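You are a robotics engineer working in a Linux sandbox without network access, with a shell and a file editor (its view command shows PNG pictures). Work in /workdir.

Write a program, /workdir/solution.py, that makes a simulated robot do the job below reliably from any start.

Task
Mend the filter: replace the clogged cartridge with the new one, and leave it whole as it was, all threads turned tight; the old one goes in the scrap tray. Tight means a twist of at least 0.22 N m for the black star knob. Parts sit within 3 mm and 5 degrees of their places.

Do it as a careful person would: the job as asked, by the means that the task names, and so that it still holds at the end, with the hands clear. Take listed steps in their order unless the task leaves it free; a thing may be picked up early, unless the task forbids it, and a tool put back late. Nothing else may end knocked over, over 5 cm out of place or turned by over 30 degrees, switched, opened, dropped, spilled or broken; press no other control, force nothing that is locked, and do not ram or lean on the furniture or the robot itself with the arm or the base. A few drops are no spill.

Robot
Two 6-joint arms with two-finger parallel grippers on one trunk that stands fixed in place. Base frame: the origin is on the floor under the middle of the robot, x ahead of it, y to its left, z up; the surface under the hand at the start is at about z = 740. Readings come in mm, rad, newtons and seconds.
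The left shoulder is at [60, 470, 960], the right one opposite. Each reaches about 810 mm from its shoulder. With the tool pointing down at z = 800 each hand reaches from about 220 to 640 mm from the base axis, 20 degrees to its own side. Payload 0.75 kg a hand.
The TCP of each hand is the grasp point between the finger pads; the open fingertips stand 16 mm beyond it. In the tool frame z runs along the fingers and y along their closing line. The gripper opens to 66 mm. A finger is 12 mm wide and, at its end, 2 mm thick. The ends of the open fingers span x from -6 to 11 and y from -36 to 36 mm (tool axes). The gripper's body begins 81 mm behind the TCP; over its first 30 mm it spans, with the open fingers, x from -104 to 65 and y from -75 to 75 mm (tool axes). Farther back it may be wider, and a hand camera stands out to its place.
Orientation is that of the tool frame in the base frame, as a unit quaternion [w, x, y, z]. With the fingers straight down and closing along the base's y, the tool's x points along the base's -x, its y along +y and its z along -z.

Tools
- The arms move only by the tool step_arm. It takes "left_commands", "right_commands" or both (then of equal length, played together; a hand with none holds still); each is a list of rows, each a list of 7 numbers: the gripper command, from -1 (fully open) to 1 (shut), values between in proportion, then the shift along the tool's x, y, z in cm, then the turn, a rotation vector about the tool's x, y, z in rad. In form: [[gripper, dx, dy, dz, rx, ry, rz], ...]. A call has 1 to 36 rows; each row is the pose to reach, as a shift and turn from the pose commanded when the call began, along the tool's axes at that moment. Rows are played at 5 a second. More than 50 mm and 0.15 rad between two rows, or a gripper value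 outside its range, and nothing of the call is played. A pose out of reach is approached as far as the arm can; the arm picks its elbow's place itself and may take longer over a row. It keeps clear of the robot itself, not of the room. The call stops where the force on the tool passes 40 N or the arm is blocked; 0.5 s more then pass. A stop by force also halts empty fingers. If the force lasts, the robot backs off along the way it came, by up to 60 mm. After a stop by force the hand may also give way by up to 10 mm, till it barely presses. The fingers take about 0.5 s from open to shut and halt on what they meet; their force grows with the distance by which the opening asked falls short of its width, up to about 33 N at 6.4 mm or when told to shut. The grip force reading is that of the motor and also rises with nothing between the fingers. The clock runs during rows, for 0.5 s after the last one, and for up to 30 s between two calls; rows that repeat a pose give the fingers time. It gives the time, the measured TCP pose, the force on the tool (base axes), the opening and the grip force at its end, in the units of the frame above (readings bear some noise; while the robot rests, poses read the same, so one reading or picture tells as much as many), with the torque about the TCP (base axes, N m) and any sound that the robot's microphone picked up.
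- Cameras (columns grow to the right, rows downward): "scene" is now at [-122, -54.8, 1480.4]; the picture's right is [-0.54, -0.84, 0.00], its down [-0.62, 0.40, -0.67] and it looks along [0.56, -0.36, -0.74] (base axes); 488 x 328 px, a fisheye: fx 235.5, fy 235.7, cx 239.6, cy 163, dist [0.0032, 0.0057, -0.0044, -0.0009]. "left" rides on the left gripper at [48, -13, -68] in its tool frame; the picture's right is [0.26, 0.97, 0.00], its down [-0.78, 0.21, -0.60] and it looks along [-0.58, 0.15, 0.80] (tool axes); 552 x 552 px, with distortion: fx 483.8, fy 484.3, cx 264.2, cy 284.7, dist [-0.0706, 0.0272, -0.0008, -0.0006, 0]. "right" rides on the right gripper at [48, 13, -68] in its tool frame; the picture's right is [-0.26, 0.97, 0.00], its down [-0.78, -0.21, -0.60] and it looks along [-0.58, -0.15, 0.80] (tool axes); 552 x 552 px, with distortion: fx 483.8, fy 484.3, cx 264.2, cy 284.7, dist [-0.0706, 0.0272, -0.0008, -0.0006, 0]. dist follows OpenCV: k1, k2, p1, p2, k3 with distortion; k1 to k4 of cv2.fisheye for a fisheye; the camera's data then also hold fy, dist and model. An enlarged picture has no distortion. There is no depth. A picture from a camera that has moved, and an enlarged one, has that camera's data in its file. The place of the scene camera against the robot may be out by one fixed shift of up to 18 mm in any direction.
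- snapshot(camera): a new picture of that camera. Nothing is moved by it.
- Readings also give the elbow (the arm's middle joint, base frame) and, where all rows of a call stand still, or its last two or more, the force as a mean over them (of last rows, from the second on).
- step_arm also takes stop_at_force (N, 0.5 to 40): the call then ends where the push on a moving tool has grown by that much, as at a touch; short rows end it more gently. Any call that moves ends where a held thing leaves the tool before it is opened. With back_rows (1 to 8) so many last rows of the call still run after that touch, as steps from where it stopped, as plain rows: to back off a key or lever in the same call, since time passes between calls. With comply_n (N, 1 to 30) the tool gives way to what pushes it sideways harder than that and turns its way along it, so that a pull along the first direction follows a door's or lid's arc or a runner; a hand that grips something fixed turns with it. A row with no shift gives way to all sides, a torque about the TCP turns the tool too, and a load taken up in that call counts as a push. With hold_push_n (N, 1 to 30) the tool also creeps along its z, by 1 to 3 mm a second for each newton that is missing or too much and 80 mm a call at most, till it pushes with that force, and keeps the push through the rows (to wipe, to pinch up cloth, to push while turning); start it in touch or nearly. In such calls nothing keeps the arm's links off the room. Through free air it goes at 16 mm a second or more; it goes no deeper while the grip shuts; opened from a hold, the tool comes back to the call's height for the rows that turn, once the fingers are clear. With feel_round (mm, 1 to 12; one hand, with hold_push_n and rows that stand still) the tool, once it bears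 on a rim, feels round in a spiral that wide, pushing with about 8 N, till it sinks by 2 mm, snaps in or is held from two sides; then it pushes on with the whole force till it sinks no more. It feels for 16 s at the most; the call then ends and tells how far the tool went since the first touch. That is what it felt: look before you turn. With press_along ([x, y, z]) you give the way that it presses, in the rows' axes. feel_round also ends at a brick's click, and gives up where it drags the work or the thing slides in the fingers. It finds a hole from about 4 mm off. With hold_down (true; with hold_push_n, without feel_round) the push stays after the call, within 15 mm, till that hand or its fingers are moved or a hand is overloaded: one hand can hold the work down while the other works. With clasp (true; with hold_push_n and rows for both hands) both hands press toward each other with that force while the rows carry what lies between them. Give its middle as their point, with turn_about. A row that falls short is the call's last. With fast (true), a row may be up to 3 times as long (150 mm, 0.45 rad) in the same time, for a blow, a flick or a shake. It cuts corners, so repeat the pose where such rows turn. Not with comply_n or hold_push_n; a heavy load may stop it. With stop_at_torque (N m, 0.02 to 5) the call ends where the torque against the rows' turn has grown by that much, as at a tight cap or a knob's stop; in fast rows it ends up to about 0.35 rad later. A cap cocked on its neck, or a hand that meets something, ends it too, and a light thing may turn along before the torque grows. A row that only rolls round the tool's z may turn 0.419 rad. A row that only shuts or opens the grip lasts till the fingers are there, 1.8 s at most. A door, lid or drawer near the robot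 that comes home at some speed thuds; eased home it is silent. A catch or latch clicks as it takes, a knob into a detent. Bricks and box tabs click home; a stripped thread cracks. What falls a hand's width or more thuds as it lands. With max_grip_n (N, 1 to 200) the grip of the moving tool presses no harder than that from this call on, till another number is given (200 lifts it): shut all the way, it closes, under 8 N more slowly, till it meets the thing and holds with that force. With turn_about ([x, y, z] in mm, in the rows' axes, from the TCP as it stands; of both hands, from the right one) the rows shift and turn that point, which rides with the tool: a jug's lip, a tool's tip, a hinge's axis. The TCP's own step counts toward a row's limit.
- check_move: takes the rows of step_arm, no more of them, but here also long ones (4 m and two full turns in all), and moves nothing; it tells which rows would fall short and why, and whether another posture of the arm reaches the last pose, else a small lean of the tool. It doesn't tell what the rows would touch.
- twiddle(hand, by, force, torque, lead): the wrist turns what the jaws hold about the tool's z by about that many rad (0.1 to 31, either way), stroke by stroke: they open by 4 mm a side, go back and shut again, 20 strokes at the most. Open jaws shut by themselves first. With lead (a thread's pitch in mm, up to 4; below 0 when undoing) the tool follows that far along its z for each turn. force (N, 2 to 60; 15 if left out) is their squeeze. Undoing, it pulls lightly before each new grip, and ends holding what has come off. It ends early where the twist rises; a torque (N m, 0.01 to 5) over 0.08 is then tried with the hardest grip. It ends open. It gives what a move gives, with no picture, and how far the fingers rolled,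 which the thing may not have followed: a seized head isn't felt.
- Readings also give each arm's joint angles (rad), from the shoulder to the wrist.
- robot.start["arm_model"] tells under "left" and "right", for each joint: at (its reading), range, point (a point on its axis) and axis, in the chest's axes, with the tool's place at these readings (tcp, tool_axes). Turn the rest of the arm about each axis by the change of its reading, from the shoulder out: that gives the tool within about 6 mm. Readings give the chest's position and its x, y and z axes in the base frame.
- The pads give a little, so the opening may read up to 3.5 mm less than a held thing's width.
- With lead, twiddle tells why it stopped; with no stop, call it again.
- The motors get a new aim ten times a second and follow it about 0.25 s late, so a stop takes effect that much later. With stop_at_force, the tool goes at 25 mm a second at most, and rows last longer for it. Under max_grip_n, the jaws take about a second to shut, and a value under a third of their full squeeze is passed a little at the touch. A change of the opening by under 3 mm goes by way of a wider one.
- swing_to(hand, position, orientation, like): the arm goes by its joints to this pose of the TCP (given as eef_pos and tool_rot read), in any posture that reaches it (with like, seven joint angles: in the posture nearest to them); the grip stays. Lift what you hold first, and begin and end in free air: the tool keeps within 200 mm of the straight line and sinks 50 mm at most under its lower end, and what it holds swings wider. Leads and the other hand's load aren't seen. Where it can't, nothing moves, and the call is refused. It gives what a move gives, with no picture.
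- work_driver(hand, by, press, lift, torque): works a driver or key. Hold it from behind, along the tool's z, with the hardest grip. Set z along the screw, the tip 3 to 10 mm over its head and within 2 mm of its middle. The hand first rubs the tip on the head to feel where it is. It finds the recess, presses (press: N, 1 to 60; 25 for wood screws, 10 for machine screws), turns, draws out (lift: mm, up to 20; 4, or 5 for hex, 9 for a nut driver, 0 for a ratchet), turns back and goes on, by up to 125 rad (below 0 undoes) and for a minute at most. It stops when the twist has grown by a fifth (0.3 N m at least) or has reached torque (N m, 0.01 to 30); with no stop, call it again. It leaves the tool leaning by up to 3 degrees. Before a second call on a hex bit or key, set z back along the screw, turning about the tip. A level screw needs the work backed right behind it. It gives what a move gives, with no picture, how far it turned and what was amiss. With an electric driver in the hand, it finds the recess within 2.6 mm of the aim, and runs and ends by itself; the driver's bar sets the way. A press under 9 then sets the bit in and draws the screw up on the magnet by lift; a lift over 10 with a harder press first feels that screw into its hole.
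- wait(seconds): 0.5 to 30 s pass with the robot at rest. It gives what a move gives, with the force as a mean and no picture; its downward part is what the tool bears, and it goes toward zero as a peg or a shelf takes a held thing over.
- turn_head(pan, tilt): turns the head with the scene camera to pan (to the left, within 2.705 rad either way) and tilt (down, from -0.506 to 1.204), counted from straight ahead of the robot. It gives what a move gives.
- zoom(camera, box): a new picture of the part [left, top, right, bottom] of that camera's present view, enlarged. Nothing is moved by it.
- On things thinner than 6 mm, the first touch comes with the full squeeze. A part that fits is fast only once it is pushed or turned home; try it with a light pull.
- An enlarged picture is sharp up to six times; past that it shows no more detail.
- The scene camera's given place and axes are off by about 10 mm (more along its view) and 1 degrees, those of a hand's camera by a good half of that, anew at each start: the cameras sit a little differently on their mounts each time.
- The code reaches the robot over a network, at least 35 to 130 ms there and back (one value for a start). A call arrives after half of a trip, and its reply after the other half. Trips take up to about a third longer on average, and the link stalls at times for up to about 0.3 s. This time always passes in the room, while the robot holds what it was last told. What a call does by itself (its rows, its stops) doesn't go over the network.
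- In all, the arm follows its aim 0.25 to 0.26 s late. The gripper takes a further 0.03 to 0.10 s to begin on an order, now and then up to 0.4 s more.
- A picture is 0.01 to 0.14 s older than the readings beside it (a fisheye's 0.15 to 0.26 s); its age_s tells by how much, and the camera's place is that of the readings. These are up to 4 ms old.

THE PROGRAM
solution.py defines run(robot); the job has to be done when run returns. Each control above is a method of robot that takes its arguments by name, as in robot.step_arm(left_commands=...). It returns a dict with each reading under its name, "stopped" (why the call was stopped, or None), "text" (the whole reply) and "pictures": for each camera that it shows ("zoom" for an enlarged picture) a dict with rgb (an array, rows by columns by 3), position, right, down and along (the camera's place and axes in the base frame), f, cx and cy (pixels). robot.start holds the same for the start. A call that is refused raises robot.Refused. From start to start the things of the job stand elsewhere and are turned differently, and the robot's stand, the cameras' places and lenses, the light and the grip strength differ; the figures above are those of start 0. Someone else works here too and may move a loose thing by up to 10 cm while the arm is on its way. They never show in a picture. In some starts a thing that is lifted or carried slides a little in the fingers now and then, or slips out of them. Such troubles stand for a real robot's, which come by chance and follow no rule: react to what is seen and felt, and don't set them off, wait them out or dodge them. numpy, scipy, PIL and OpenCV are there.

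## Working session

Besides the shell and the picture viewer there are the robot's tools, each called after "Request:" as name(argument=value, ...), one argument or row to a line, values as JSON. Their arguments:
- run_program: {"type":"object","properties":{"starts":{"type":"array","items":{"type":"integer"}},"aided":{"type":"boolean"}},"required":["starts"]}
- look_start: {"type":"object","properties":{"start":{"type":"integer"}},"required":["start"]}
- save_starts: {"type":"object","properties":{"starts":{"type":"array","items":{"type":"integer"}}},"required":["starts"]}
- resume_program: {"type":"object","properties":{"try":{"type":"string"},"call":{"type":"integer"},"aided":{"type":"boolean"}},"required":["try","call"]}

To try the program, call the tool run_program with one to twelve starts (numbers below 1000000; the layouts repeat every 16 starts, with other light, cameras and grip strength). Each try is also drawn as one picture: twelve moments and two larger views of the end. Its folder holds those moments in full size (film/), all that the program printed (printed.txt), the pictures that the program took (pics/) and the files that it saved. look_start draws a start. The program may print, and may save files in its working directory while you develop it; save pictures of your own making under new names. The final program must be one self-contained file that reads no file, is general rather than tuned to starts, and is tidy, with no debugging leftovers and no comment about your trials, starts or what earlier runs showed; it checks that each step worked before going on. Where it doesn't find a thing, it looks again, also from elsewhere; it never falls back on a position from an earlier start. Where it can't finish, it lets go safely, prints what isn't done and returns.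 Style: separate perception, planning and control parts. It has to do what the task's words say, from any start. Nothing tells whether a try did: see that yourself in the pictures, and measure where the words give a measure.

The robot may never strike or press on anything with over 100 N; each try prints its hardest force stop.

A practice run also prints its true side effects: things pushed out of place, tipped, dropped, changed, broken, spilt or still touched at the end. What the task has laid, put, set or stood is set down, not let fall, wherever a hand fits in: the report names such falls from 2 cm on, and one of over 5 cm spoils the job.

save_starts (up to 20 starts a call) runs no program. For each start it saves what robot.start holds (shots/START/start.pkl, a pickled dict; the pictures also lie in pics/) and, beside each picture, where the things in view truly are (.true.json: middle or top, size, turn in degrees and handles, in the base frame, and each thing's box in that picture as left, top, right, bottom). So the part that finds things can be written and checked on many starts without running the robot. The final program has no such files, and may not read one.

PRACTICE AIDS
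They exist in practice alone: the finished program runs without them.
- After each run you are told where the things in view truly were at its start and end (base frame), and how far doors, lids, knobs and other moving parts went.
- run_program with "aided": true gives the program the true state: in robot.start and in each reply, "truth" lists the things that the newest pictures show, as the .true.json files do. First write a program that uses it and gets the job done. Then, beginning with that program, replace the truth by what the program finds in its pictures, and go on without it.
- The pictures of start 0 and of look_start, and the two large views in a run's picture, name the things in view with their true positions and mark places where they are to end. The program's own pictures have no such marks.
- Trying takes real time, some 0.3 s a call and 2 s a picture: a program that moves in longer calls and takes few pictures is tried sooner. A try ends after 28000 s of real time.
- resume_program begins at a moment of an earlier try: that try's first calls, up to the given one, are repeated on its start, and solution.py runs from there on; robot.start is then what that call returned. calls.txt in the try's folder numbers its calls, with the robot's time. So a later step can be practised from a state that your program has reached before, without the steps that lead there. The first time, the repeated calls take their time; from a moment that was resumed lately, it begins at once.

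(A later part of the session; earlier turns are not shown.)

```bash
cd /workdir; cat src/c_vision.py src/d_finding.py
```

```text
# =====================================================================================
# Perception: pictures, and fitting models to them
# =====================================================================================


class Picture:
    """One camera picture with its lens; camera is the camera's pose as well as it is known."""

    def __init__(self, data):
        self.rgb = data["rgb"]
        self.size = np.array(self.rgb.shape[1::-1])
        self.focal = np.array([data["f"], data.get("fy", data["f"])], float)
        self.centre = np.array([data["cx"], data["cy"]], float)
        self.lens = np.array(data.get("dist", np.zeros(5)), float)
        self.fisheye = data.get("model") == "fisheye"
        self.camera = pose(data["position"], turn(rotvec_of(np.c_[data["right"], data["down"], data["along"]])))
        self.tones = cv2.GaussianBlur(np.sqrt(self.rgb.astype(np.float32) / 255 + 0.004), (0, 0), 0.8)
        self.covered = np.zeros(self.rgb.shape[:2], bool)
        self._nearness = None

    def project(self, points):
        """Pixels of points that are given in the camera's frame."""
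        k = self.lens
        if self.fisheye:
            angle = np.arctan2(norm(points[..., :2], axis=-1), points[..., 2])[..., None]
            flat = unit(points[..., :2]) * angle * np.polyval([*k[::-1], 1], angle ** 2)
        else:
            flat = np.clip(points[..., :2] / np.maximum(points[..., 2:], 1e-3), -20, 20)
            r2 = np.minimum((flat ** 2).sum(-1, keepdims=True), 1.5)
            skewed = np.array([k[3], k[2]])
            flat = flat * (1 + k[0] * r2 + k[1] * r2 ** 2 + 2 * (flat @ skewed)[..., None]) + r2 * skewed
        return flat * self.focal + self.centre

    def pixels_of(self, points):
        return self.project(apply(inv(self.camera), points))

    def rays(self, pixels):
        """Directions, in the base frame, in which the pixels look."""
        matrix = np.array([[self.focal[0], 0, self.centre[0]], [0, self.focal[1], self.centre[1]], [0, 0, 1]])
        undistort = cv2.fisheye.undistortPoints if self.fisheye else cv2.undistortPoints
        flat = undistort(np.array(pixels, float).reshape(-1, 1, 2), matrix, self.lens)[:, 0]
        return unit(np.c_[flat, np.ones(len(flat))]) @ self.camera[:3, :3].T

    def on_level(self, pixels, z):
        """Where the rays of the pixels meet the level z."""
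        rays = self.rays(pixels)
        return self.camera[:3, 3] + rays * ((z - self.camera[2, 3]) / rays[:, 2])[:, None]

    def shows(self, pixels, border=4):
        inside = ((pixels > border) & (pixels < self.size - 1 - border)).all(-1)
        column, row = np.moveaxis(np.clip(pixels, 0, self.size - 1).astype(int), -1, 0)
        return inside & ~self.covered[row, column]

    def sample(self, pixels, image=None):
        return cv2.remap(self.tones if image is None else image, pixels.astype(np.float32), None,
                         cv2.INTER_LINEAR, borderMode=cv2.BORDER_REPLICATE)

    def cover_fingers(self, mount, width):
        mask = np.zeros(self.rgb.shape[:2], np.uint8)
        for side in (-1, 1):
            hull = apply(inv(mount), finger_hull(width, side))
            hull = hull[hull[:, 2] > 3]
            flat = hull[:, :2] / hull[:, 2:] * self.focal + self.centre
            cv2.fillConvexPoly(mask, cv2.convexHull(flat.astype(np.int32)), 1)
        self.covered = cv2.dilate(mask, np.ones((13, 13), np.uint8)) > 0

    def silhouettes(self, things, margin):
        """The pixels that the things take up, with a margin in mm."""
        mask = np.zeros(self.rgb.shape[:2], np.uint8)
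        for thing in things:
            for hull in thing.shape.hulls():
                points = apply(inv(self.camera) @ thing.pose, hull + margin * np.sign(hull - hull.mean(0)) * 0.8)
                if points[:, 2].max() > 20:
                    points[:, 2] = np.maximum(points[:, 2], 20)
                    cv2.fillConvexPoly(mask, cv2.convexHull(self.project(points).round().astype(np.int32)), 1)
        return mask > 0

    def trace(self, curves, placed):
        """Pixels and normals of curves whose frame has the pose `placed` in the camera's frame."""
        pixels = self.project(apply(placed, curves[:, :3]))
        along = unit(self.project(apply(placed, curves[:, :3] + 0.1 * curves[:, 3:])) - pixels)
        return pixels, np.c_[along[:, 1], -along[:, 0]]

    def seek_edges(self, pixels, normals, reach, rising=False):
        """Offset along each normal to the likeliest edge, and whether there is one."""
        steps = np.arange(-reach - 1, reach + 1.01, 0.5)
        spots = pixels[:, None] + normals[:, None] * steps[:, None]
        along = (normals[:, ::-1] * [-1, 1])[:, None]
        profile = sum(self.sample(spots + along * aside) for aside in (-1.5, 0, 1.5)) / 3
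        slope = profile[:, 2:] - profile[:, :-2]
        strength = norm(slope, axis=2)
        if rising:
            strength *= slope.sum(2) > 0
        before, here, after = strength[:, :-2], strength[:, 1:-1], strength[:, 2:]
        steps = steps[2:-2]
        merit = np.minimum(here, 0.06) ** 0.7 * (1 + here) * np.exp(-(steps / reach) ** 2)
        merit *= (here >= before) & (here > after)
        best = np.arange(len(pixels)), merit.argmax(1)
        bend = np.minimum(before[best] - 2 * here[best] + after[best], -1e-9)
        offsets = steps[best[1]] + 0.25 * np.clip((before[best] - after[best]) / bend, -1, 1)
        return offsets, (merit[best] > 0) & (here[best] > 0.012)

    def nearness(self):
        """For twelve directions, how near each pixel is to an edge; clutter counts for less."""
        if self._nearness is None:
            dx, dy = (cv2.Sobel(self.tones, cv2.CV_32F, *order) * 500 for order in ((1, 0), (0, 1)))
            channel = (dx ** 2 + dy ** 2).argmax(2)[..., None]
            dx, dy = (np.take_along_axis(d, channel, 2)[..., 0] for d in (dx, dy))
            edges = cv2.Canny(dx.astype(np.int16), dy.astype(np.int16), 35, 60, L2gradient=True) > 0
            edges &= ~self.covered
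            direction = np.arctan2(dy, dx)
            maps = []
            for angle in np.arange(12) * np.pi / 12:
                apart = ~(edges & (np.abs(np.cos(direction - angle)) > 0.97))
                near = np.exp(-cv2.distanceTransform(apart.astype(np.uint8), cv2.DIST_L2, 3) ** 2 / 18)
                maps.append(np.pad(near - 0.6 * cv2.blur(near, (41, 41)), 1))
            self._nearness = np.array(maps)
        return self._nearness

    def match(self, pixels, normals, shifts):
        """How well the outline lies on edges at each of the shifts."""
        direction = np.round(np.arctan2(normals[:, 1], normals[:, 0]) * 12 / np.pi).astype(int) % 12
        spots = np.clip(np.round(pixels + shifts[:, None]).astype(int) + 1, 0, self.size + 1)
        return self.nearness()[direction, spots[..., 1], spots[..., 0]].mean(1)


class Fit:
    """A shape's pose in the camera's frame, with what speaks for it."""

    def __init__(self, placed, share=0.0, count=0, information=None, surprise=0.0):
        self.placed = placed
        self.share = share
        self.count = count
        self.information = np.zeros((6, 6)) if information is None else information
        self.surprise = surprise

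    def merit(self):
        return self.share * min(self.count / 30, 1) - 0.004 * self.surprise


def visible_edges(picture, shape, placed, others):
    """Edges of the shape that the picture should show; others are (shape, pose in the camera's frame)."""
    eye = inv(placed)[:3, 3]
    curves = shape.outline(eye)
    pixels, normals = picture.trace(curves, placed)
    seen = picture.shows(pixels) & ~shape.hides(curves[:, :3], eye)
    for other, where in others:
        seen &= ~other.hides(apply(inv(where) @ placed, curves[:, :3]), inv(where)[:3, 3], slack=-0.8)
    return curves[seen], pixels[seen], normals[seen]


def pixel_rates(picture, curves, placed):
    """Change of each pixel with each part of a twist of the shape: (points, 2, 6)."""
    pixels = picture.project(apply(placed, curves[:, :3]))
    return np.stack([(picture.project(apply(placed @ twist(step), curves[:, :3])) - pixels) / step.sum()
                     for step in np.diag([0.01] * 3 + [1e-4] * 3)], axis=2)


def refine(picture, shape, placed, expected, doubt, others=(), reaches=(8, 6, 4, 3, 2)):
    """Draw the shape onto the nearest edges; doubt is the covariance of its expected pose."""
    prior = inv(doubt)
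    fit = Fit(placed)
    for reach in reaches:
        curves, pixels, normals = visible_edges(picture, shape, placed, others)
        if len(curves) < 8:
            return Fit(placed)
        offsets, found = picture.seek_edges(pixels, normals, reach)
        rates = np.einsum("nij,ni->nj", pixel_rates(picture, curves, placed), normals)
        away = untwist(inv(expected) @ placed)
        step = np.zeros(6)
        for scale in np.maximum([reach / 2, reach / 4, 0, 0], 0.6):
            weights = found / (1 + ((offsets - rates @ step) / scale) ** 2)
            information = rates.T @ (weights[:, None] * rates)
            step = np.linalg.solve(information + prior, rates.T @ (weights * offsets) - prior @ away)
        placed = placed @ twist(step)
        share = np.mean(found & (np.abs(offsets - rates @ step) < 0.9))
        fit = Fit(placed, share, len(curves), information, (away + step) @ prior @ (away + step))
    return fit


def search(picture, shape, expected, doubt, others=(), tries=4):
    """Find the shape within about three sigmas of its expected pose."""
    curves, pixels, normals = visible_edges(picture, shape, expected, others)
    if len(curves) < 8:
        return Fit(expected)
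    # The twists that shift the outline in the picture are tried on a grid, the others at random.
    rates = pixel_rates(picture, curves, expected)
    mean_rate = rates.mean(0)
    wander = mean_rate @ doubt @ mean_rate.T + 1e-3 * np.eye(2)
    gain = doubt @ mean_rate.T @ inv(wander)
    rest = doubt - gain @ mean_rate @ doubt
    half = np.minimum(3.3 * np.sqrt(np.diag(wander)), 180) // 3 * 3
    shifts = np.mgrid[-half[0]:half[0] + 1:3, -half[1]:half[1] + 1:3].reshape(2, -1).T
    unlikely = 0.004 * np.einsum("ni,ij,nj->n", shifts, inv(wander), shifts)
    blur = np.sqrt(np.einsum("nij,jk,nik->n", rates, rest, rates).mean())
    draws = np.random.default_rng(0).multivariate_normal(np.zeros(6), rest, int(min(blur ** 2 / 2, 40)),
                                                         check_valid="ignore")
    candidates = []
    for draw in [np.zeros(6), *draws]:
        scores = picture.match(*picture.trace(curves[::1 + len(curves) // 200], expected @ twist(draw)), shifts)
        best = (scores - unlikely).argmax()
        candidates.append((scores[best] - unlikely[best], draw + gain @ shifts[best]))
    candidates.sort(key=lambda candidate: -candidate[0])
    starts = [expected] + [expected @ twist(step) for _, step in candidates[:tries]]
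    return max((refine(picture, shape, start, expected, doubt, others) for start in starts), key=Fit.merit)


def find_mount(views, nominal):
    """The hand camera's pose in the tool frame, from (picture, opening) views of the dark fingers."""
    grid = np.mgrid[-13:13.1:1, -13:13.1:1, -24:24.1:3].reshape(3, -1).T
    contrast = np.zeros(len(grid))
    for picture, width in views:
        curves = finger_outline(width)[::3]
        _, normals = picture.trace(curves, inv(nominal))
        pixels = picture.project(apply(inv(nominal), curves[:, :3]) - grid[:, None])
        rise = (picture.sample(pixels - 4 * normals) - picture.sample(pixels + 4 * normals)).mean(2)
        contrast += np.clip(rise, -0.12, 0.12).mean(1)
    expected = inv(nominal)
    placed = inv(nominal @ pose(grid[contrast.argmax()]))
    prior = inv(adjoint(nominal) @ spread(4, 4, 8, 0.4, 0.4, 0.4) @ adjoint(nominal).T)
    share = 0.0
    for reach in (12, 8, 5, 3, 2):
        rates, offsets = [], []
        total = 0
        for picture, width in views:
            curves = finger_outline(width)
            pixels, normals = picture.trace(curves, placed)
            offset, found = picture.seek_edges(pixels, -normals, reach, rising=True)
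            shown = picture.shows(pixels)
            rates.append(np.einsum("nij,ni->nj", pixel_rates(picture, curves, placed), -normals)[found & shown])
            offsets.append(offset[found & shown])
            total += shown.sum()
        rates, offsets = np.vstack(rates), np.concatenate(offsets)
        away = untwist(inv(expected) @ placed)
        step = np.zeros(6)
        for scale in np.maximum([reach / 2, reach / 4, 0, 0], 0.5):
            weights = 4 / (1 + ((offsets - rates @ step) / scale) ** 2)
            step = np.linalg.solve(rates.T @ (weights[:, None] * rates) + prior,
                                   rates.T @ (weights * offsets) - prior @ away)
        placed = placed @ twist(step)
        share = np.sum(np.abs(offsets - rates @ step) < 1) / total
    return inv(placed), share


# =====================================================================================
# Perception: finding things on the table
# =====================================================================================

WORK_AREA = np.array([(150, -560, TABLE), (720, -560, TABLE), (720, 560, TABLE), (150, 560, TABLE)])


def colours(picture):
    """Brightness, and how much greener than red and than blue each pixel is."""
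    red, green, blue = np.moveaxis(cv2.GaussianBlur(picture.tones, (0, 0), 0.8), 2, 0)
    total = red + green + blue
    return total, (green - red) / total, (green - blue) / total


def table_mask(picture):
    """The pixels that show the bare green table, and its brightness."""
    total, over_red, over_blue = colours(picture)
    greenish = (over_red > 0.03) & (np.abs(over_blue) < 0.03) & (total > 0.9)
    if greenish.sum() < 500:
        return np.zeros_like(greenish), np.median(total)
    light, red, blue = (np.median(channel[greenish]) for channel in (total, over_red, over_blue))
    alike = np.hypot((over_red / red - 1) / 0.4, (over_blue - blue) / 0.016) < 1
    return alike & (total > 0.6 * light) & (total < 1.25 * light), light


def work_area(picture):
    return picture.silhouettes([Thing("table", Shape((), [WORK_AREA[[0, 2]]]), np.eye(4))], 0)


def blobs(mask, least):
    """The pixels of each patch of the mask, the largest patch first."""
    count, labels, stats, _ = cv2.connectedComponentsWithStats(mask.astype(np.uint8), connectivity=4)
    order = sorted(range(1, count), key=lambda label: -stats[label, cv2.CC_STAT_AREA])
    return [np.argwhere(labels == label)[:, ::-1].astype(float) for label in order
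            if stats[label, cv2.CC_STAT_AREA] >= least]


def cleaned(mask, gaps=3):
    """The mask with its gaps closed and its specks removed."""
    closed = cv2.morphologyEx(mask.astype(np.uint8), cv2.MORPH_CLOSE, np.ones((gaps, gaps), np.uint8))
    return cv2.morphologyEx(closed, cv2.MORPH_OPEN, np.ones((3, 3), np.uint8)) > 0


def sight(picture, shape, where, doubt, others=()):
    """Fit the shape near a pose in the base frame; gives its pose there and the fit."""
    view = inv(picture.camera)
    fit = search(picture, shape, view @ where, doubt, [(thing.shape, view @ thing.pose) for thing in others])
    return picture.camera @ fit.placed, fit


def find_filter(picture):
    """The closed filter's pose as the picture gives it, starting from the brass middles of its knobs."""
    _, over_red, over_blue = colours(picture)
    brass = (over_blue > 0.035) & (over_red > -0.08) & (over_red < 0.02) & work_area(picture)
    spots = [picture.on_level(blob.mean(0), TABLE + KNOB_TIGHT + 23)[0] for blob in blobs(brass, 4)[:12]]
    sightings = []
    for a, b in combinations(spots, 2):
        if abs(norm(a - b) - 2 * STUD_Y) < 14:
            guess = standing((a + b) / 2, wrap(np.arctan2(*(a - b)[1::-1]) - np.pi / 2, np.pi))
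            sightings.append(sight(picture, CLOSED_FILTER, guess, spread(10, 6, 10, 1, 1, 3)))
    where, fit = max(sightings, key=lambda sighting: sighting[1].merit(), default=(None, Fit(None)))
    return where if fit.merit() > 0.45 else None


def find_tray(picture):
    _, over_red, _ = colours(picture)
    for blob in blobs(cleaned(over_red < -0.06) & work_area(picture), 300)[:2]:
        middle, sides, angle = cv2.minAreaRect(picture.on_level(blob, TABLE + 20)[:, :2].astype(np.float32))
        if 120 < max(sides) < 200:
            yaw = wrap((angle + 90 * (sides[0] > sides[1])) * DEG, np.pi)
            return standing(middle, yaw)
    return None


def find_leaflet(picture, others):
    """The leaflet's pose, from the line in which its paper meets the table."""
    table, light = table_mask(picture)
    paper = ~table & (colours(picture)[0] > 0.9 * light) & work_area(picture) & ~picture.silhouettes(others, 10)
    for blob in blobs(cleaned(paper, 7), 300)[:1]:
        lowest = np.array([(column, blob[blob[:, 0] == column, 1].max()) for column in np.unique(blob[:, 0])])
        foot = picture.on_level(lowest, TABLE)
        normals = np.array([heading(yaw * DEG) for yaw in range(-45, 46)])
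        levels = normals @ foot.T
        support = (np.abs(levels[:, :, None] - levels[:, None]) < 4).sum(2)
        best, point = np.unravel_index(support.argmax(), support.shape)
        line_pose = standing(foot[point], np.arctan2(normals[best, 1], normals[best, 0]))
        behind, along, _ = apply(inv(line_pose), picture.on_level(blob, TABLE)).T
        along = along[np.abs(behind) < 70]
        if np.ptp(along) > 200:
            return line_pose @ shift(y=(along.min() + along.max()) / 2)
    return None


def strays(picture, part, known):
    """Places of patches on the table that no known thing explains and that are about as large as the part."""
    unexplained = ~table_mask(picture)[0] & ~picture.covered & ~picture.silhouettes(known, 7) & work_area(picture)
    usual = 2 * part.radius * max(part.height, part.radius)
    places = []
    for blob in blobs(cleaned(unexplained), 12):
        place = picture.on_level(blob.mean(0), TABLE + part.height / 2)[0]
        scale = norm(place - picture.camera[:3, 3]) / picture.focal[0]
        size = len(blob) * scale ** 2 / usual
        if 0.2 < size < 3.5 and np.ptp(blob, axis=0).max() * scale < 2 * np.hypot(2 * part.radius, part.height):
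            places.append((abs(np.log(size / 1.2)), place))
    return [place for _, place in sorted(places, key=lambda entry: entry[0])]


def find_standing(picture, part, place, others):
    """The pose of the part if it stands on the table near the place."""
    yaws = [0.0] if part.is_round else yaw_of(part.pose) + np.arange(-90, 90, 22.5) * DEG
    doubt = spread(9, 9, 1.5, 0.7, 0.7, 0.1 if part.is_round else 8)
    sightings = [sight(picture, part.shape, standing(place, yaw), doubt, others) for yaw in yaws]
    where, fit = max(sightings, key=lambda sighting: sighting[1].merit())
    return standing(where[:2, 3], yaw_of(where)) if fit.merit() > 0.55 else None
```

```bash
cd /workdir; cat src/e_plan.py src/f_arm.py
```

```text
# =====================================================================================
# Planning
# =====================================================================================

REACH = 591.0            # from the shoulder to the wrist
HAND_LENGTH = 200.0      # from the wrist to the TCP
HOVER = 45.0             # a hand looks at a part from this far over its grasp
OVER_LOOSE_THINGS = TABLE + 103
STROKE = 0.8             # the hood's dome leaves the fingers room to turn a knob this far
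FACINGS = np.arange(-180, 180, 7.5) * DEG
PITCHES = np.arange(0, 41, 5) * DEG


class Trouble(Exception):
    """A step could not be done."""


class Bench:
    """What is known of the things on the table."""

    def __init__(self):
        self.parts = filter_parts()
        self.housing = Thing("housing", HOUSING)
        self.tray = Thing("scrap tray", TRAY)
        self.leaflet = Thing("leaflet", LEAFLET)
        self.robot_plate = Thing("robot", ROBOT_PLATE, np.eye(4))
        self.overview = self.bare = None

    def things(self, *without):
        everything = [self.housing, self.tray, self.leaflet, self.robot_plate, *self.parts.values()]
        return [thing for thing in everything if thing.pose is not None and thing not in without]

    def seat_of(self, part):
        return self.housing.pose @ shift(0, part.aside, part.seat)

    def is_fitted(self, part):
        if part.pose is None:
            return False
        x, y, z = apply(inv(self.seat_of(part)), part.pose[:3, 3])
        return np.hypot(x, y) < 6 and -10 < z < 4

    def landmark(self):
        """The filter as one rigid thing, and the things that it stands for."""
        hood = self.parts["hood"]
        if self.is_fitted(hood):
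            return Thing("filter", HOUSING + HOOD.at(z=hood.seat), self.housing.pose), (self.housing, hood)
        return self.housing, (self.housing,)

    def room(self, points, *without):
        """How far each point is from the things."""
        return np.min([thing.shape.distance(apply(inv(thing.pose), points)) for thing in self.things(*without)], 0)

    def is_bare(self, points):
        pixels = self.overview.pixels_of(points)
        column, row = np.moveaxis(np.clip(pixels, 0, self.overview.size - 1).astype(int), -1, 0)
        return self.overview.shows(pixels) & self.bare[row, column]


def hand_points(opening):
    """Points on the fingers, the gripper's body and the camera, in the tool frame."""
    points = [(x, side * (opening / 2 + y), 16 - back)
              for back in (0, 13, 26, 39, 52, 74, 97) for side in (-1, 1) for y in (0, 2 + 0.445 * back)
              for x in np.linspace(max(-2 - 0.365 * back, -25), min(9 + 0.2 * back, 23), 3)]
    body = np.mgrid[-104:65:7j, -75:75:6j, -111:-81:2j].reshape(3, -1).T
    camera = np.mgrid[25:90:3j, -45:45:4j, -81:-50:2j].reshape(3, -1).T
    return np.vstack([points, body, camera])


def clearance(bench, hands, points, *without):
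    """For each pose of the hand, the least distance of its points from the things and the table."""
    placed = np.array([apply(hand, points) for hand in hands])
    return np.minimum(bench.room(placed, *without), placed[..., 2] - TABLE).min(1)


def posture_costs(shoulder, hands):
    """How awkward each pose is for the arm; infinite where it is out of reach."""
    hands = np.array(hands)
    wrists = hands[:, :3, 3] - HAND_LENGTH * hands[:, :3, 2] - shoulder
    stretch = norm(wrists, axis=1)
    roll = np.abs(wrap(np.array([facing(hand) for hand in hands]) - np.arctan2(wrists[:, 1], wrists[:, 0])))
    costs = 0.5 * (np.maximum(stretch - 540, 0) / 50) ** 2 + 0.2 * roll ** 2
    return np.where((stretch > REACH) | (roll > 2.8) | (norm(wrists[:, :2], axis=1) < 150), np.inf, costs)


def least_pitch(arm, position, yaw):
    """The most upright pose with this place and facing that the arm reaches with ease."""
    hands = [hand_pose(position, yaw, pitch) for pitch in PITCHES]
    return hands[np.argmin(posture_costs(arm.shoulder, hands) + 1.5 * PITCHES)]


def lift_over(bench, part, foot):
    """How far the hand has to rise from a grasp at this place to be free to leave."""
    clear = OVER_LOOSE_THINGS + 8
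    if norm(foot[:2] - bench.housing.pose[:2, 3]) < 90:
        clear = max(clear, TABLE + part.entry + 15, TABLE + 145 * (not part.is_round))
    return max(clear - foot[2], HOVER)


def grasp_costs(bench, arm, part, foot, pitch, facings=FACINGS):
    """The cost of each facing for holding the part with its foot at this place."""
    hands = np.array([hand_pose(foot + UP * part.grip, yaw, pitch) for yaw in facings])
    costs = np.maximum(posture_costs(arm.shoulder, hands),
                       posture_costs(arm.shoulder, shift(z=lift_over(bench, part, foot)) @ hands))
    within = np.isfinite(costs)
    if within.any():
        room = clearance(bench, hands[within], hand_points(part.opening), part)
        costs[within] += np.where(room < 1.5, np.inf, np.maximum(14 - room, 0) / 6)
    return costs


@dataclass
class Hold:
    """How an arm takes a part; for a carry also where it brings it, and facing which way."""
    cost: float = np.inf
    arm: object = None
    pitch: float = 0.0
    facing: float = 0.0
    target: np.ndarray = None
    last_facing: float = 0.0


def cheapest(holds):
    return min(holds, key=lambda hold: hold.cost, default=Hold())


def plan_turning(bench, arms, knob):
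    """The hold with which a knob on its stud can be turned to both sides."""
    holds = []
    for arm in arms:
        for pitch in PITCHES[:7]:
            costs = np.max([grasp_costs(bench, arm, knob, knob.pose[:3, 3], pitch, FACINGS + end)
                            for end in (-STROKE / 2, 0, STROKE / 2)], 0)
            holds.append(Hold(costs.min() + 1.5 * (pitch > 0) + 3 * pitch, arm, pitch, FACINGS[costs.argmin()]))
    return cheapest(holds)


def plan_carry(bench, arms, part, targets):
    """The best way to bring the part to one of the (cost, pose) that targets(arm) offers."""
    holds = []
    for arm in [arm for arm in arms if arm.held is part] or arms:
        offers = targets(arm)
        for pitch in [pitch_of(arm.pose)] if arm.held is part else PITCHES:
            if cheapest(holds).cost < 2.5 * pitch:
                break
            if arm.held is part:
                facings, first = np.array([facing(arm.pose)]), np.zeros(1)
            else:
                facings, first = FACINGS, grasp_costs(bench, arm, part, part.pose[:3, 3], pitch)
            for extra, target in offers if np.isfinite(first.min()) else ():
                if part.is_round:
                    last = grasp_costs(bench, arm, part, target[:3, 3], pitch)
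                    cost, yaws = first.min() + last.min(), (facings[first.argmin()], FACINGS[last.argmin()])
                else:
                    # Seen from its long side, the hood shows both its holes.
                    ends = wrap(facings + yaw_of(target) - yaw_of(part.pose))
                    both = (first + grasp_costs(bench, arm, part, target[:3, 3], pitch, ends)
                            + 2.5 * wrap(facings - yaw_of(part.pose), np.pi) ** 2)
                    cost, yaws = both.min(), (facings[both.argmin()], ends[both.argmin()])
                holds.append(Hold(cost + extra + 2.5 * pitch, arm, pitch, yaws[0], target, yaws[1]))
    return cheapest(holds)


def spots_aside(bench, part, shoulders):
    """A few (cost, pose) on the bare table, clear of everything and handy for these shoulders."""
    grid = np.mgrid[260:560:20, -440:441:20, TABLE:TABLE + 1].reshape(3, -1).T
    yaw = yaw_of(bench.housing.pose)
    outline = ring(part.radius, 0, 12)[:, :3] if part.is_round else apply(spin(yaw), frame(36, 71, 0)[::4, :3])
    room = bench.room(grid[:, None] + outline + UP * 5, part).min(1)
    bare = bench.is_bare(grid[:, None] + np.vstack([outline / 2, outline + 25 * unit(outline)])).mean(1)
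    costs = norm(grid - part.pose[:3, 3], axis=1) / 140 + np.maximum(70 - room, 0) / 25
    for shoulder in shoulders:
        costs += np.maximum(norm((grid - shoulder)[:, :2], axis=1) - 440, 0) / 100
    costs[(room < 25) | (bare < 0.95)] = np.inf
    spots = []
    while len(spots) < 3 and np.isfinite(costs.min()):
        best = costs.argmin()
        spots.append((costs[best], standing(grid[best], yaw)))
        costs[norm(grid - grid[best], axis=1) < 50] = np.inf
    return spots


def plan_route(bench, arm, goal):
    """Poses that lead the hand up, across and down to the goal."""
    start, points = arm.pose, hand_points(max(arm.width, arm.opening))
    if arm.held:
        points = np.vstack([points, apply(arm.grip, np.vstack(arm.held.shape.hulls()))])
    outward = np.arctan2(*(bench.housing.pose[:3, 3] - arm.shoulder)[1::-1])
    swivel = wrap(facing(goal) - outward) - wrap(facing(start) - outward)
    if norm(gap(goal, start)[:2]) < 25 and abs(swivel) < 0.3:
        level = max(start[2, 3], goal[2, 3])
        return [shift(z=level - end[2, 3]) @ end for end in (start, goal)] + [goal]
    routes = []
    for level in np.arange(OVER_LOOSE_THINGS, TABLE + 250, 8):
        up, over = (shift(z=max(level - apply(end, points)[:, 2].min(), 0)) @ end for end in (start, goal))
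        middle = nudged(up, gap(over, up) / 2)
        if abs(swivel) > 2.5:
            middle[:3, :3] = turn(UP * swivel / 2) @ up[:3, :3]
        count = int(norm(gap(over, up)[:3]) / 30 + abs(swivel) / 0.4) + 1
        across = [up, *between(up, middle, count), *between(middle, over, count)]
        if not np.isfinite(posture_costs(arm.shoulder, [shift(z=-12) @ hand for hand in across]).max()) and routes:
            break
        routes.append((clearance(bench, across, points, arm.held).min(), [up, middle, over, goal]))
        if routes[-1][0] >= 16:
            break
    room, route = max(routes, key=lambda entry: entry[0])
    if room < 4:
        raise Trouble(f"there is no clear way for the {arm.name} hand")
    return route

# =====================================================================================
# Control: one arm
# =====================================================================================

SIDES = {"left": 1, "right": -1}
JOINTS = [0, 1, 3, 4, 5, 6]
OPEN = 66.0
NOMINAL_MOUNT = {"left": pose((47.6, -12.7, -68.3), turn([-0.54397, -0.41916, 1.26430])),
                 "right": pose((47.6, 12.7, -68.3), turn([-0.44883, -0.58271, 1.75925]))}


class Kinematics:
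    def __init__(self, model, chest):
        self.at = np.array(model["at"])[JOINTS]
        self.limits = np.array(model["range"])[JOINTS]
        self.points = np.array(model["point"])[JOINTS] + chest
        self.axes = unit(np.array(model["axis"])[JOINTS])
        self.tool = pose(np.add(model["tcp"], chest), turn(rotvec_of(np.transpose(model["tool_axes"]))))
        self.shoulder = self.points[1]

    def forward(self, angles):
        """The tool's pose, its Jacobian, and a point on each joint."""
        link, axes, points = np.eye(4), [], []
        for axis, point, rotation in zip(self.axes, self.points, turn(self.axes * (angles - self.at)[:, None])):
            axes.append(link[:3, :3] @ axis)
            points.append(apply(link, point))
            link = link @ pose(point - rotation @ point, rotation)
        tool, axes, points = link @ self.tool, np.array(axes), np.array(points)
        return tool, np.r_[np.cross(axes, tool[:3, 3] - points).T, axes.T], points

    def inverse(self, goal, angles):
        for _ in range(30):
            tool, jacobian, _ = self.forward(angles)
            step = np.linalg.lstsq(jacobian, gap(goal, tool), rcond=1e-7)[0]
            size = np.abs(step).max()
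            angles = angles + step * min(1, 0.3 / max(size, 1e-9))
            angles[2] = max(angles[2], 0.3)
            if size < 1e-5:
                break
        return angles


class ErrorField:
    """How the hand's true pose differs from its reading: a Gaussian process over the arm's postures.

    It holds offsets of the joints, of the arm's foot and of the camera, and a small part that
    varies from posture to posture.
    """

    SCALES = np.r_[[0.5 * DEG] * 3, [2.4 * DEG] * 3, [7.0] * 3, [0.25 * DEG] * 2, 0.7 * DEG, [0.5] * 3, [0.3 * DEG] * 3]
    LOCAL = spread(0.45, 0.45, 0.45, 0.14, 0.14, 0.14)
    NOISE = spread(0.12, 0.12, 0.12, 0.05, 0.05, 0.04)

    def __init__(self, kinematics):
        self.kinematics = kinematics
        self.postures, self.features, self.errors, self.noises = [], [], [], []
        self.factor = self.weights = None

    def _features(self, angles):
        tool, jacobian, _ = self.kinematics.forward(angles)
        foot = adjoint(pose((400, 0, TABLE) - tool[:3, 3]))
        return np.c_[jacobian, foot, np.kron(np.eye(2), tool[:3, :3])] * self.SCALES

    def _kernel(self, postures, features):
        """Covariance between the errors at these postures and those that were observed."""
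        apart = ((np.array(postures)[:, None] - np.array(self.postures)) ** 2).sum(2)
        return np.vstack(features) @ np.vstack(self.features).T + np.kron(np.exp(-apart / 0.6), self.LOCAL)

    def observe(self, angles, error, doubt):
        self.postures.append(angles)
        self.features.append(self._features(angles))
        self.errors.append(error)
        self.noises.append(doubt + self.NOISE)
        matrix = self._kernel(self.postures, self.features)
        for i, noise in enumerate(self.noises):
            matrix[6 * i:6 * i + 6, 6 * i:6 * i + 6] += noise
        self.factor = cho_factor(matrix)
        self.weights = cho_solve(self.factor, np.concatenate(self.errors))

    def mean(self, angles):
        return self._kernel([angles], [self._features(angles)]) @ self.weights if self.errors else np.zeros(6)

    def doubt(self, angles):
        features = self._features(angles)
        doubt = features @ features.T + self.LOCAL + self.NOISE
        if self.errors:
            kernel = self._kernel([angles], [features])
            doubt -= kernel @ cho_solve(self.factor, kernel.T)
        return doubt


class Arm:
    """Moves one hand to true poses, in spite of friction in the joints and errors in the readings.

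    A joint only moves once its command leads it by a certain angle, which differs with the
    direction and the load. Paths are commanded with that lead.
    """

    STIFFNESS = np.array([43, 265, 227, 10.4, 37, 10.4]) * 1000

    def __init__(self, robot, name):
        self.robot, self.name, self.side = robot, name, SIDES[name]
        self.kinematics = Kinematics(robot.start["arm_model"][name], np.array(robot.start["chest position"]))
        self.field = ErrorField(self.kinematics)
        self.mount = NOMINAL_MOUNT[name]
        self.opening = OPEN
        self.held = None          # the part in the fingers
        self.grip = None          # its pose in the tool frame
        self.read(robot.start)
        self.command = self.reading

    # ---- state

    def read(self, reply):
        w, x, y, z = reply[self.name + "_tool_rot"]
        self.reading = pose(reply[self.name + "_eef_pos"], Rotation.from_quat([x, y, z, w]).as_matrix())
        self.angles = self.kinematics.inverse(self.reading, np.array(reply[self.name + "_joint angles"])[JOINTS])
        self.width = reply[self.name + "_width"]
        self.force = np.array(reply[self.name + "_ft_force"])
        self.torque = np.array(reply[self.name + "_wrist_torque"])
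        self.stopped = reply["stopped"]
        self.reply = reply
        if self.held:
            self.held.pose = self.pose @ self.grip

    @property
    def pose(self):
        return nudged(self.reading, self.field.mean(self.angles))

    @property
    def shoulder(self):
        """The shoulder's place, corrected as the wrist's is."""
        wrist = (0, 0, -HAND_LENGTH)
        return self.kinematics.shoulder + apply(self.pose, wrist) - apply(self.reading, wrist)

    def angles_for(self, goal, near):
        """Joint readings at which the hand truly has this pose."""
        for _ in range(2):
            aim = nudged(goal, -self.field.mean(near))
            near = self.kinematics.inverse(aim, near)
        low, high = self.kinematics.limits.T
        if norm(gap(aim, self.kinematics.forward(near)[0])) > 1 or (near < low).any() or (near > high).any():
            raise Trouble(f"the {self.name} arm cannot reach {np.round(goal[:3, 3])}")
        return near

    def look(self):
        picture = Picture(self.robot.snapshot(camera=self.name)["pictures"][self.name])
        picture.camera = self.pose @ self.mount
        picture.cover_fingers(self.mount, self.width)
        return picture

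    # ---- moving

    def _leads(self, angles, push=0.0):
        """The leads at which the joints begin to move backwards and forwards; push is downward, in N."""
        _, jacobian, points = self.kinematics.forward(angles)
        upper, fore = norm(points[2, :2] - points[1, :2]), norm(points[4, :2] - points[2, :2])
        shoulder = 12.3 + 0.09 * upper + 0.047 * fore
        leads = np.array([[-3.1, -shoulder, -15, -2.8, -4.4, -4.1], [2.5, -3.2, 2.2, 3.7, 5.3, 3.6]]) / 1000
        give, load = jacobian[2] / self.STIFFNESS, self.held.weight if self.held else 0.0
        return leads + give * (load - push) + np.outer([-0.4, 0.4], np.abs(give) * load)

    def send(self, rows, **options):
        """Command rows of (pose as it would be read, opening)."""
        for first in range(0, len(rows), 36):
            part = rows[first:first + 36]
            steps = [[1 - 2 * opening / OPEN, *(untwist(inv(self.command) @ goal) * [0.1, 0.1, 0.1, 1, 1, 1])]
                     for goal, opening in part]
            self.read(self.robot.step_arm(**{self.name + "_commands": np.round(steps, 5).tolist()}, **options))
            self.command, self.opening = part[-1]
            if self.stopped:
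                self.command = self.reading
                return

    def rows_along(self, start, path, openings, push=0.0):
        """Rows that lead the joints from start through the angles of the path."""
        marks = np.array([start, *path])
        ways = np.zeros(6)
        rows = []
        for i, (angles, opening) in enumerate(zip(marks, [self.opening, *openings])):
            ahead = marks[min(i + 1, len(path))] - marks[max(i - 1, 0)]
            ways = np.where(np.abs(ahead) > 4e-4, np.sign(ahead), ways)
            low, high = self._leads(angles, push * i / len(path))
            rows.append(((low + high) / 2 + ways * (high - low) / 2 * (0.8 if i == 0 else 1) + angles, opening))
        rows += [rows[-1], rows[-1], ((low + high) / 2 + angles, opening)]
        result, before = [], self.command
        for angles, opening in rows:
            goal = self.kinematics.forward(angles)[0]
            step = gap(goal, before)
            count = int(max(norm(step[:3]) / 48, norm(step[3:]) / 0.146)) + 1
            result += [(stop, opening) for stop in between(before, goal, count)]
            before = goal
        return result

    def move(self, *goals, pace=30.0, opening=None, push=0.0, **options):
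        """Go along straight lines through the true poses, at most pace mm a row."""
        path, here, angles = [], self.pose, self.angles
        for goal in goals:
            step = gap(goal, here)
            for stop in between(here, goal, int(max(norm(step[:3]) / pace, norm(step[3:]) / 0.125)) + 1):
                angles = self.angles_for(stop, angles)
                path.append(angles)
            here = goal
        openings = [self.opening if opening is None else opening] * len(path)
        self.send(self.rows_along(self.angles, path, openings, push), **options)

    def settle(self, goal, tolerance, **options):
        """Move to the goal, and again until the hand lies within the tolerance of it."""
        aim = goal
        for attempt in range(4):
            self.move(aim, **options)
            miss = gap(goal, self.pose)[:3]
            if self.stopped or norm(miss * [1, 1, 0.5]) <= tolerance:
                break
            if attempt:
                aim = pose(0.6 * miss) @ aim

    def strokes(self, middle, count, way, pitch_of_thread, opening, **options):
        """Turn what stands under the hand: shut, turn, open, turn back. way is 1 for clockwise.

        middle is the hand's pose halfway through a stroke; it begins and ends at a stroke's start.
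        """
        climb = -way * pitch_of_thread * STROKE / (2 * np.pi)
        if abs(pitch_of(middle)) < DEG:
            cycle = [(0, 0, 0), (0.5, 0, 0), (1, 0, 0), (1, 0, 0), (1, 1, opening), (0.5, 1, opening), (0, 1, opening)]
            rows = [(self.command @ shift(z=-climb * (stroke + done)) @ spin(way * STROKE * part), width)
                    for stroke in range(count) for part, done, width in cycle]
            for first in range(0, len(rows), 35):
                self.send(rows[first:first + 35], **options)
                if self.stopped:
                    break
            return
        sweep = [0, 0, *np.linspace(0, 1, 7), 1]
        cycle = [(part, part, 0) for part in sweep] + [(1 - part, 1, opening) for part in sweep]
        path, angles = [], self.angles
        for stroke in range(count):
            for part, done, _ in cycle:
                hand = nudged(middle, np.array([0, 0, climb * (stroke + done), 0, 0, way * STROKE * (0.5 - part)]))
                angles = self.angles_for(hand, angles)
                path.append(angles)
        self.send(self.rows_along(path[0], path, [width for _, _, width in cycle] * count), **options)

    def twist_on(self, angle):
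        """Turn the command clockwise about the upright through the TCP; gives the twist that is felt."""
        upright = self.pose[2, :3]
        self.send([(self.command @ pose(rotation=turn(-upright * angle)), self.opening)] * 2)
        return self.torque[2]

    def set_opening(self, opening, **options):
        self.send([(self.command, opening)] * 2, **options)

    def swing(self, goal):
        """Go to a pose in free air by the joints, which also makes the commanded pose known."""
        x, y, z, w = Rotation.from_matrix(goal[:3, :3]).as_quat()
        self.read(self.robot.swing_to(hand=self.name, position=goal[:3, 3].tolist(), orientation=[w, x, y, z]))
        self.command = goal

    # ---- learning where the hand truly is

    def locate(self, picture, landmark, others=(), loose=np.zeros((6, 6))):
        """Correct the hand's pose by a landmark in its picture; loose is the doubt of the landmark's pose.

        Gives the landmark's pose as the corrected hand sees it, or None if it was not seen well.
        """
        to_mark = adjoint(inv(landmark.pose) @ pose(self.pose[:3, 3]))
        doubt = to_mark @ self.field.doubt(self.angles) @ to_mark.T
        _, fit = sight(picture, landmark.shape, landmark.pose, 2 * doubt + loose, others)
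        if fit.share < 0.55 or fit.count < 50 or fit.surprise > 25:
            return None
        noise = inv(to_mark.T @ fit.information @ to_mark + inv(spread(30, 30, 30, 10, 10, 10)))
        noise += inv(to_mark) @ loose @ inv(to_mark).T
        self.field.observe(self.angles, gap(landmark.pose @ inv(self.mount @ fit.placed), self.reading), noise)
        picture.camera = self.pose @ self.mount
        return picture.camera @ fit.placed

    def see_grip(self, picture):
        """Measure how the held part lies in the fingers; it may have slid or swung."""
        to_part = adjoint(inv(self.grip))
        snug, slid = (search(picture, self.held.shape, inv(self.mount) @ self.grip, to_part @ doubt @ to_part.T)
                      for doubt in (spread(1.5, 0.8, 1.5, 0.6, 0.8, 1.5), spread(4, 1, 5, 1, 7, 2)))
        fit = slid if slid.merit() > snug.merit() + 0.1 else snug
        if fit.merit() > 0.4:
            self.grip = self.mount @ fit.placed
        self.held.pose = self.pose @ self.grip
        return fit.merit() > 0.4


class Head:
    """The scene camera, turned to the table; correction removes the error of its given pose."""

    def __init__(self, robot):
        self.robot = robot
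        robot.turn_head(pan=0.0, tilt=0.93)
        self.wide = Picture(robot.snapshot(camera="scene")["pictures"]["scene"])
        self.correction = np.eye(4)

    def view(self, place=(420, 0, TABLE), half=480.0):
        """An enlarged picture of the table round the place."""
        corners = np.array(place) + np.array([(x, y, 0) for x in (-0.4, 0.4) for y in (-1, 1)]) * half
        pixels = self.wide.pixels_of(apply(inv(self.correction), corners))
        low, high = np.maximum(pixels.min(0), 0), np.minimum(pixels.max(0), self.wide.size - 1)
        box = [int(edge) for edge in (*low, *high)]
        picture = Picture(self.robot.zoom(camera="scene", box=box)["pictures"]["zoom"])
        picture.camera = self.correction @ picture.camera
        return picture
```

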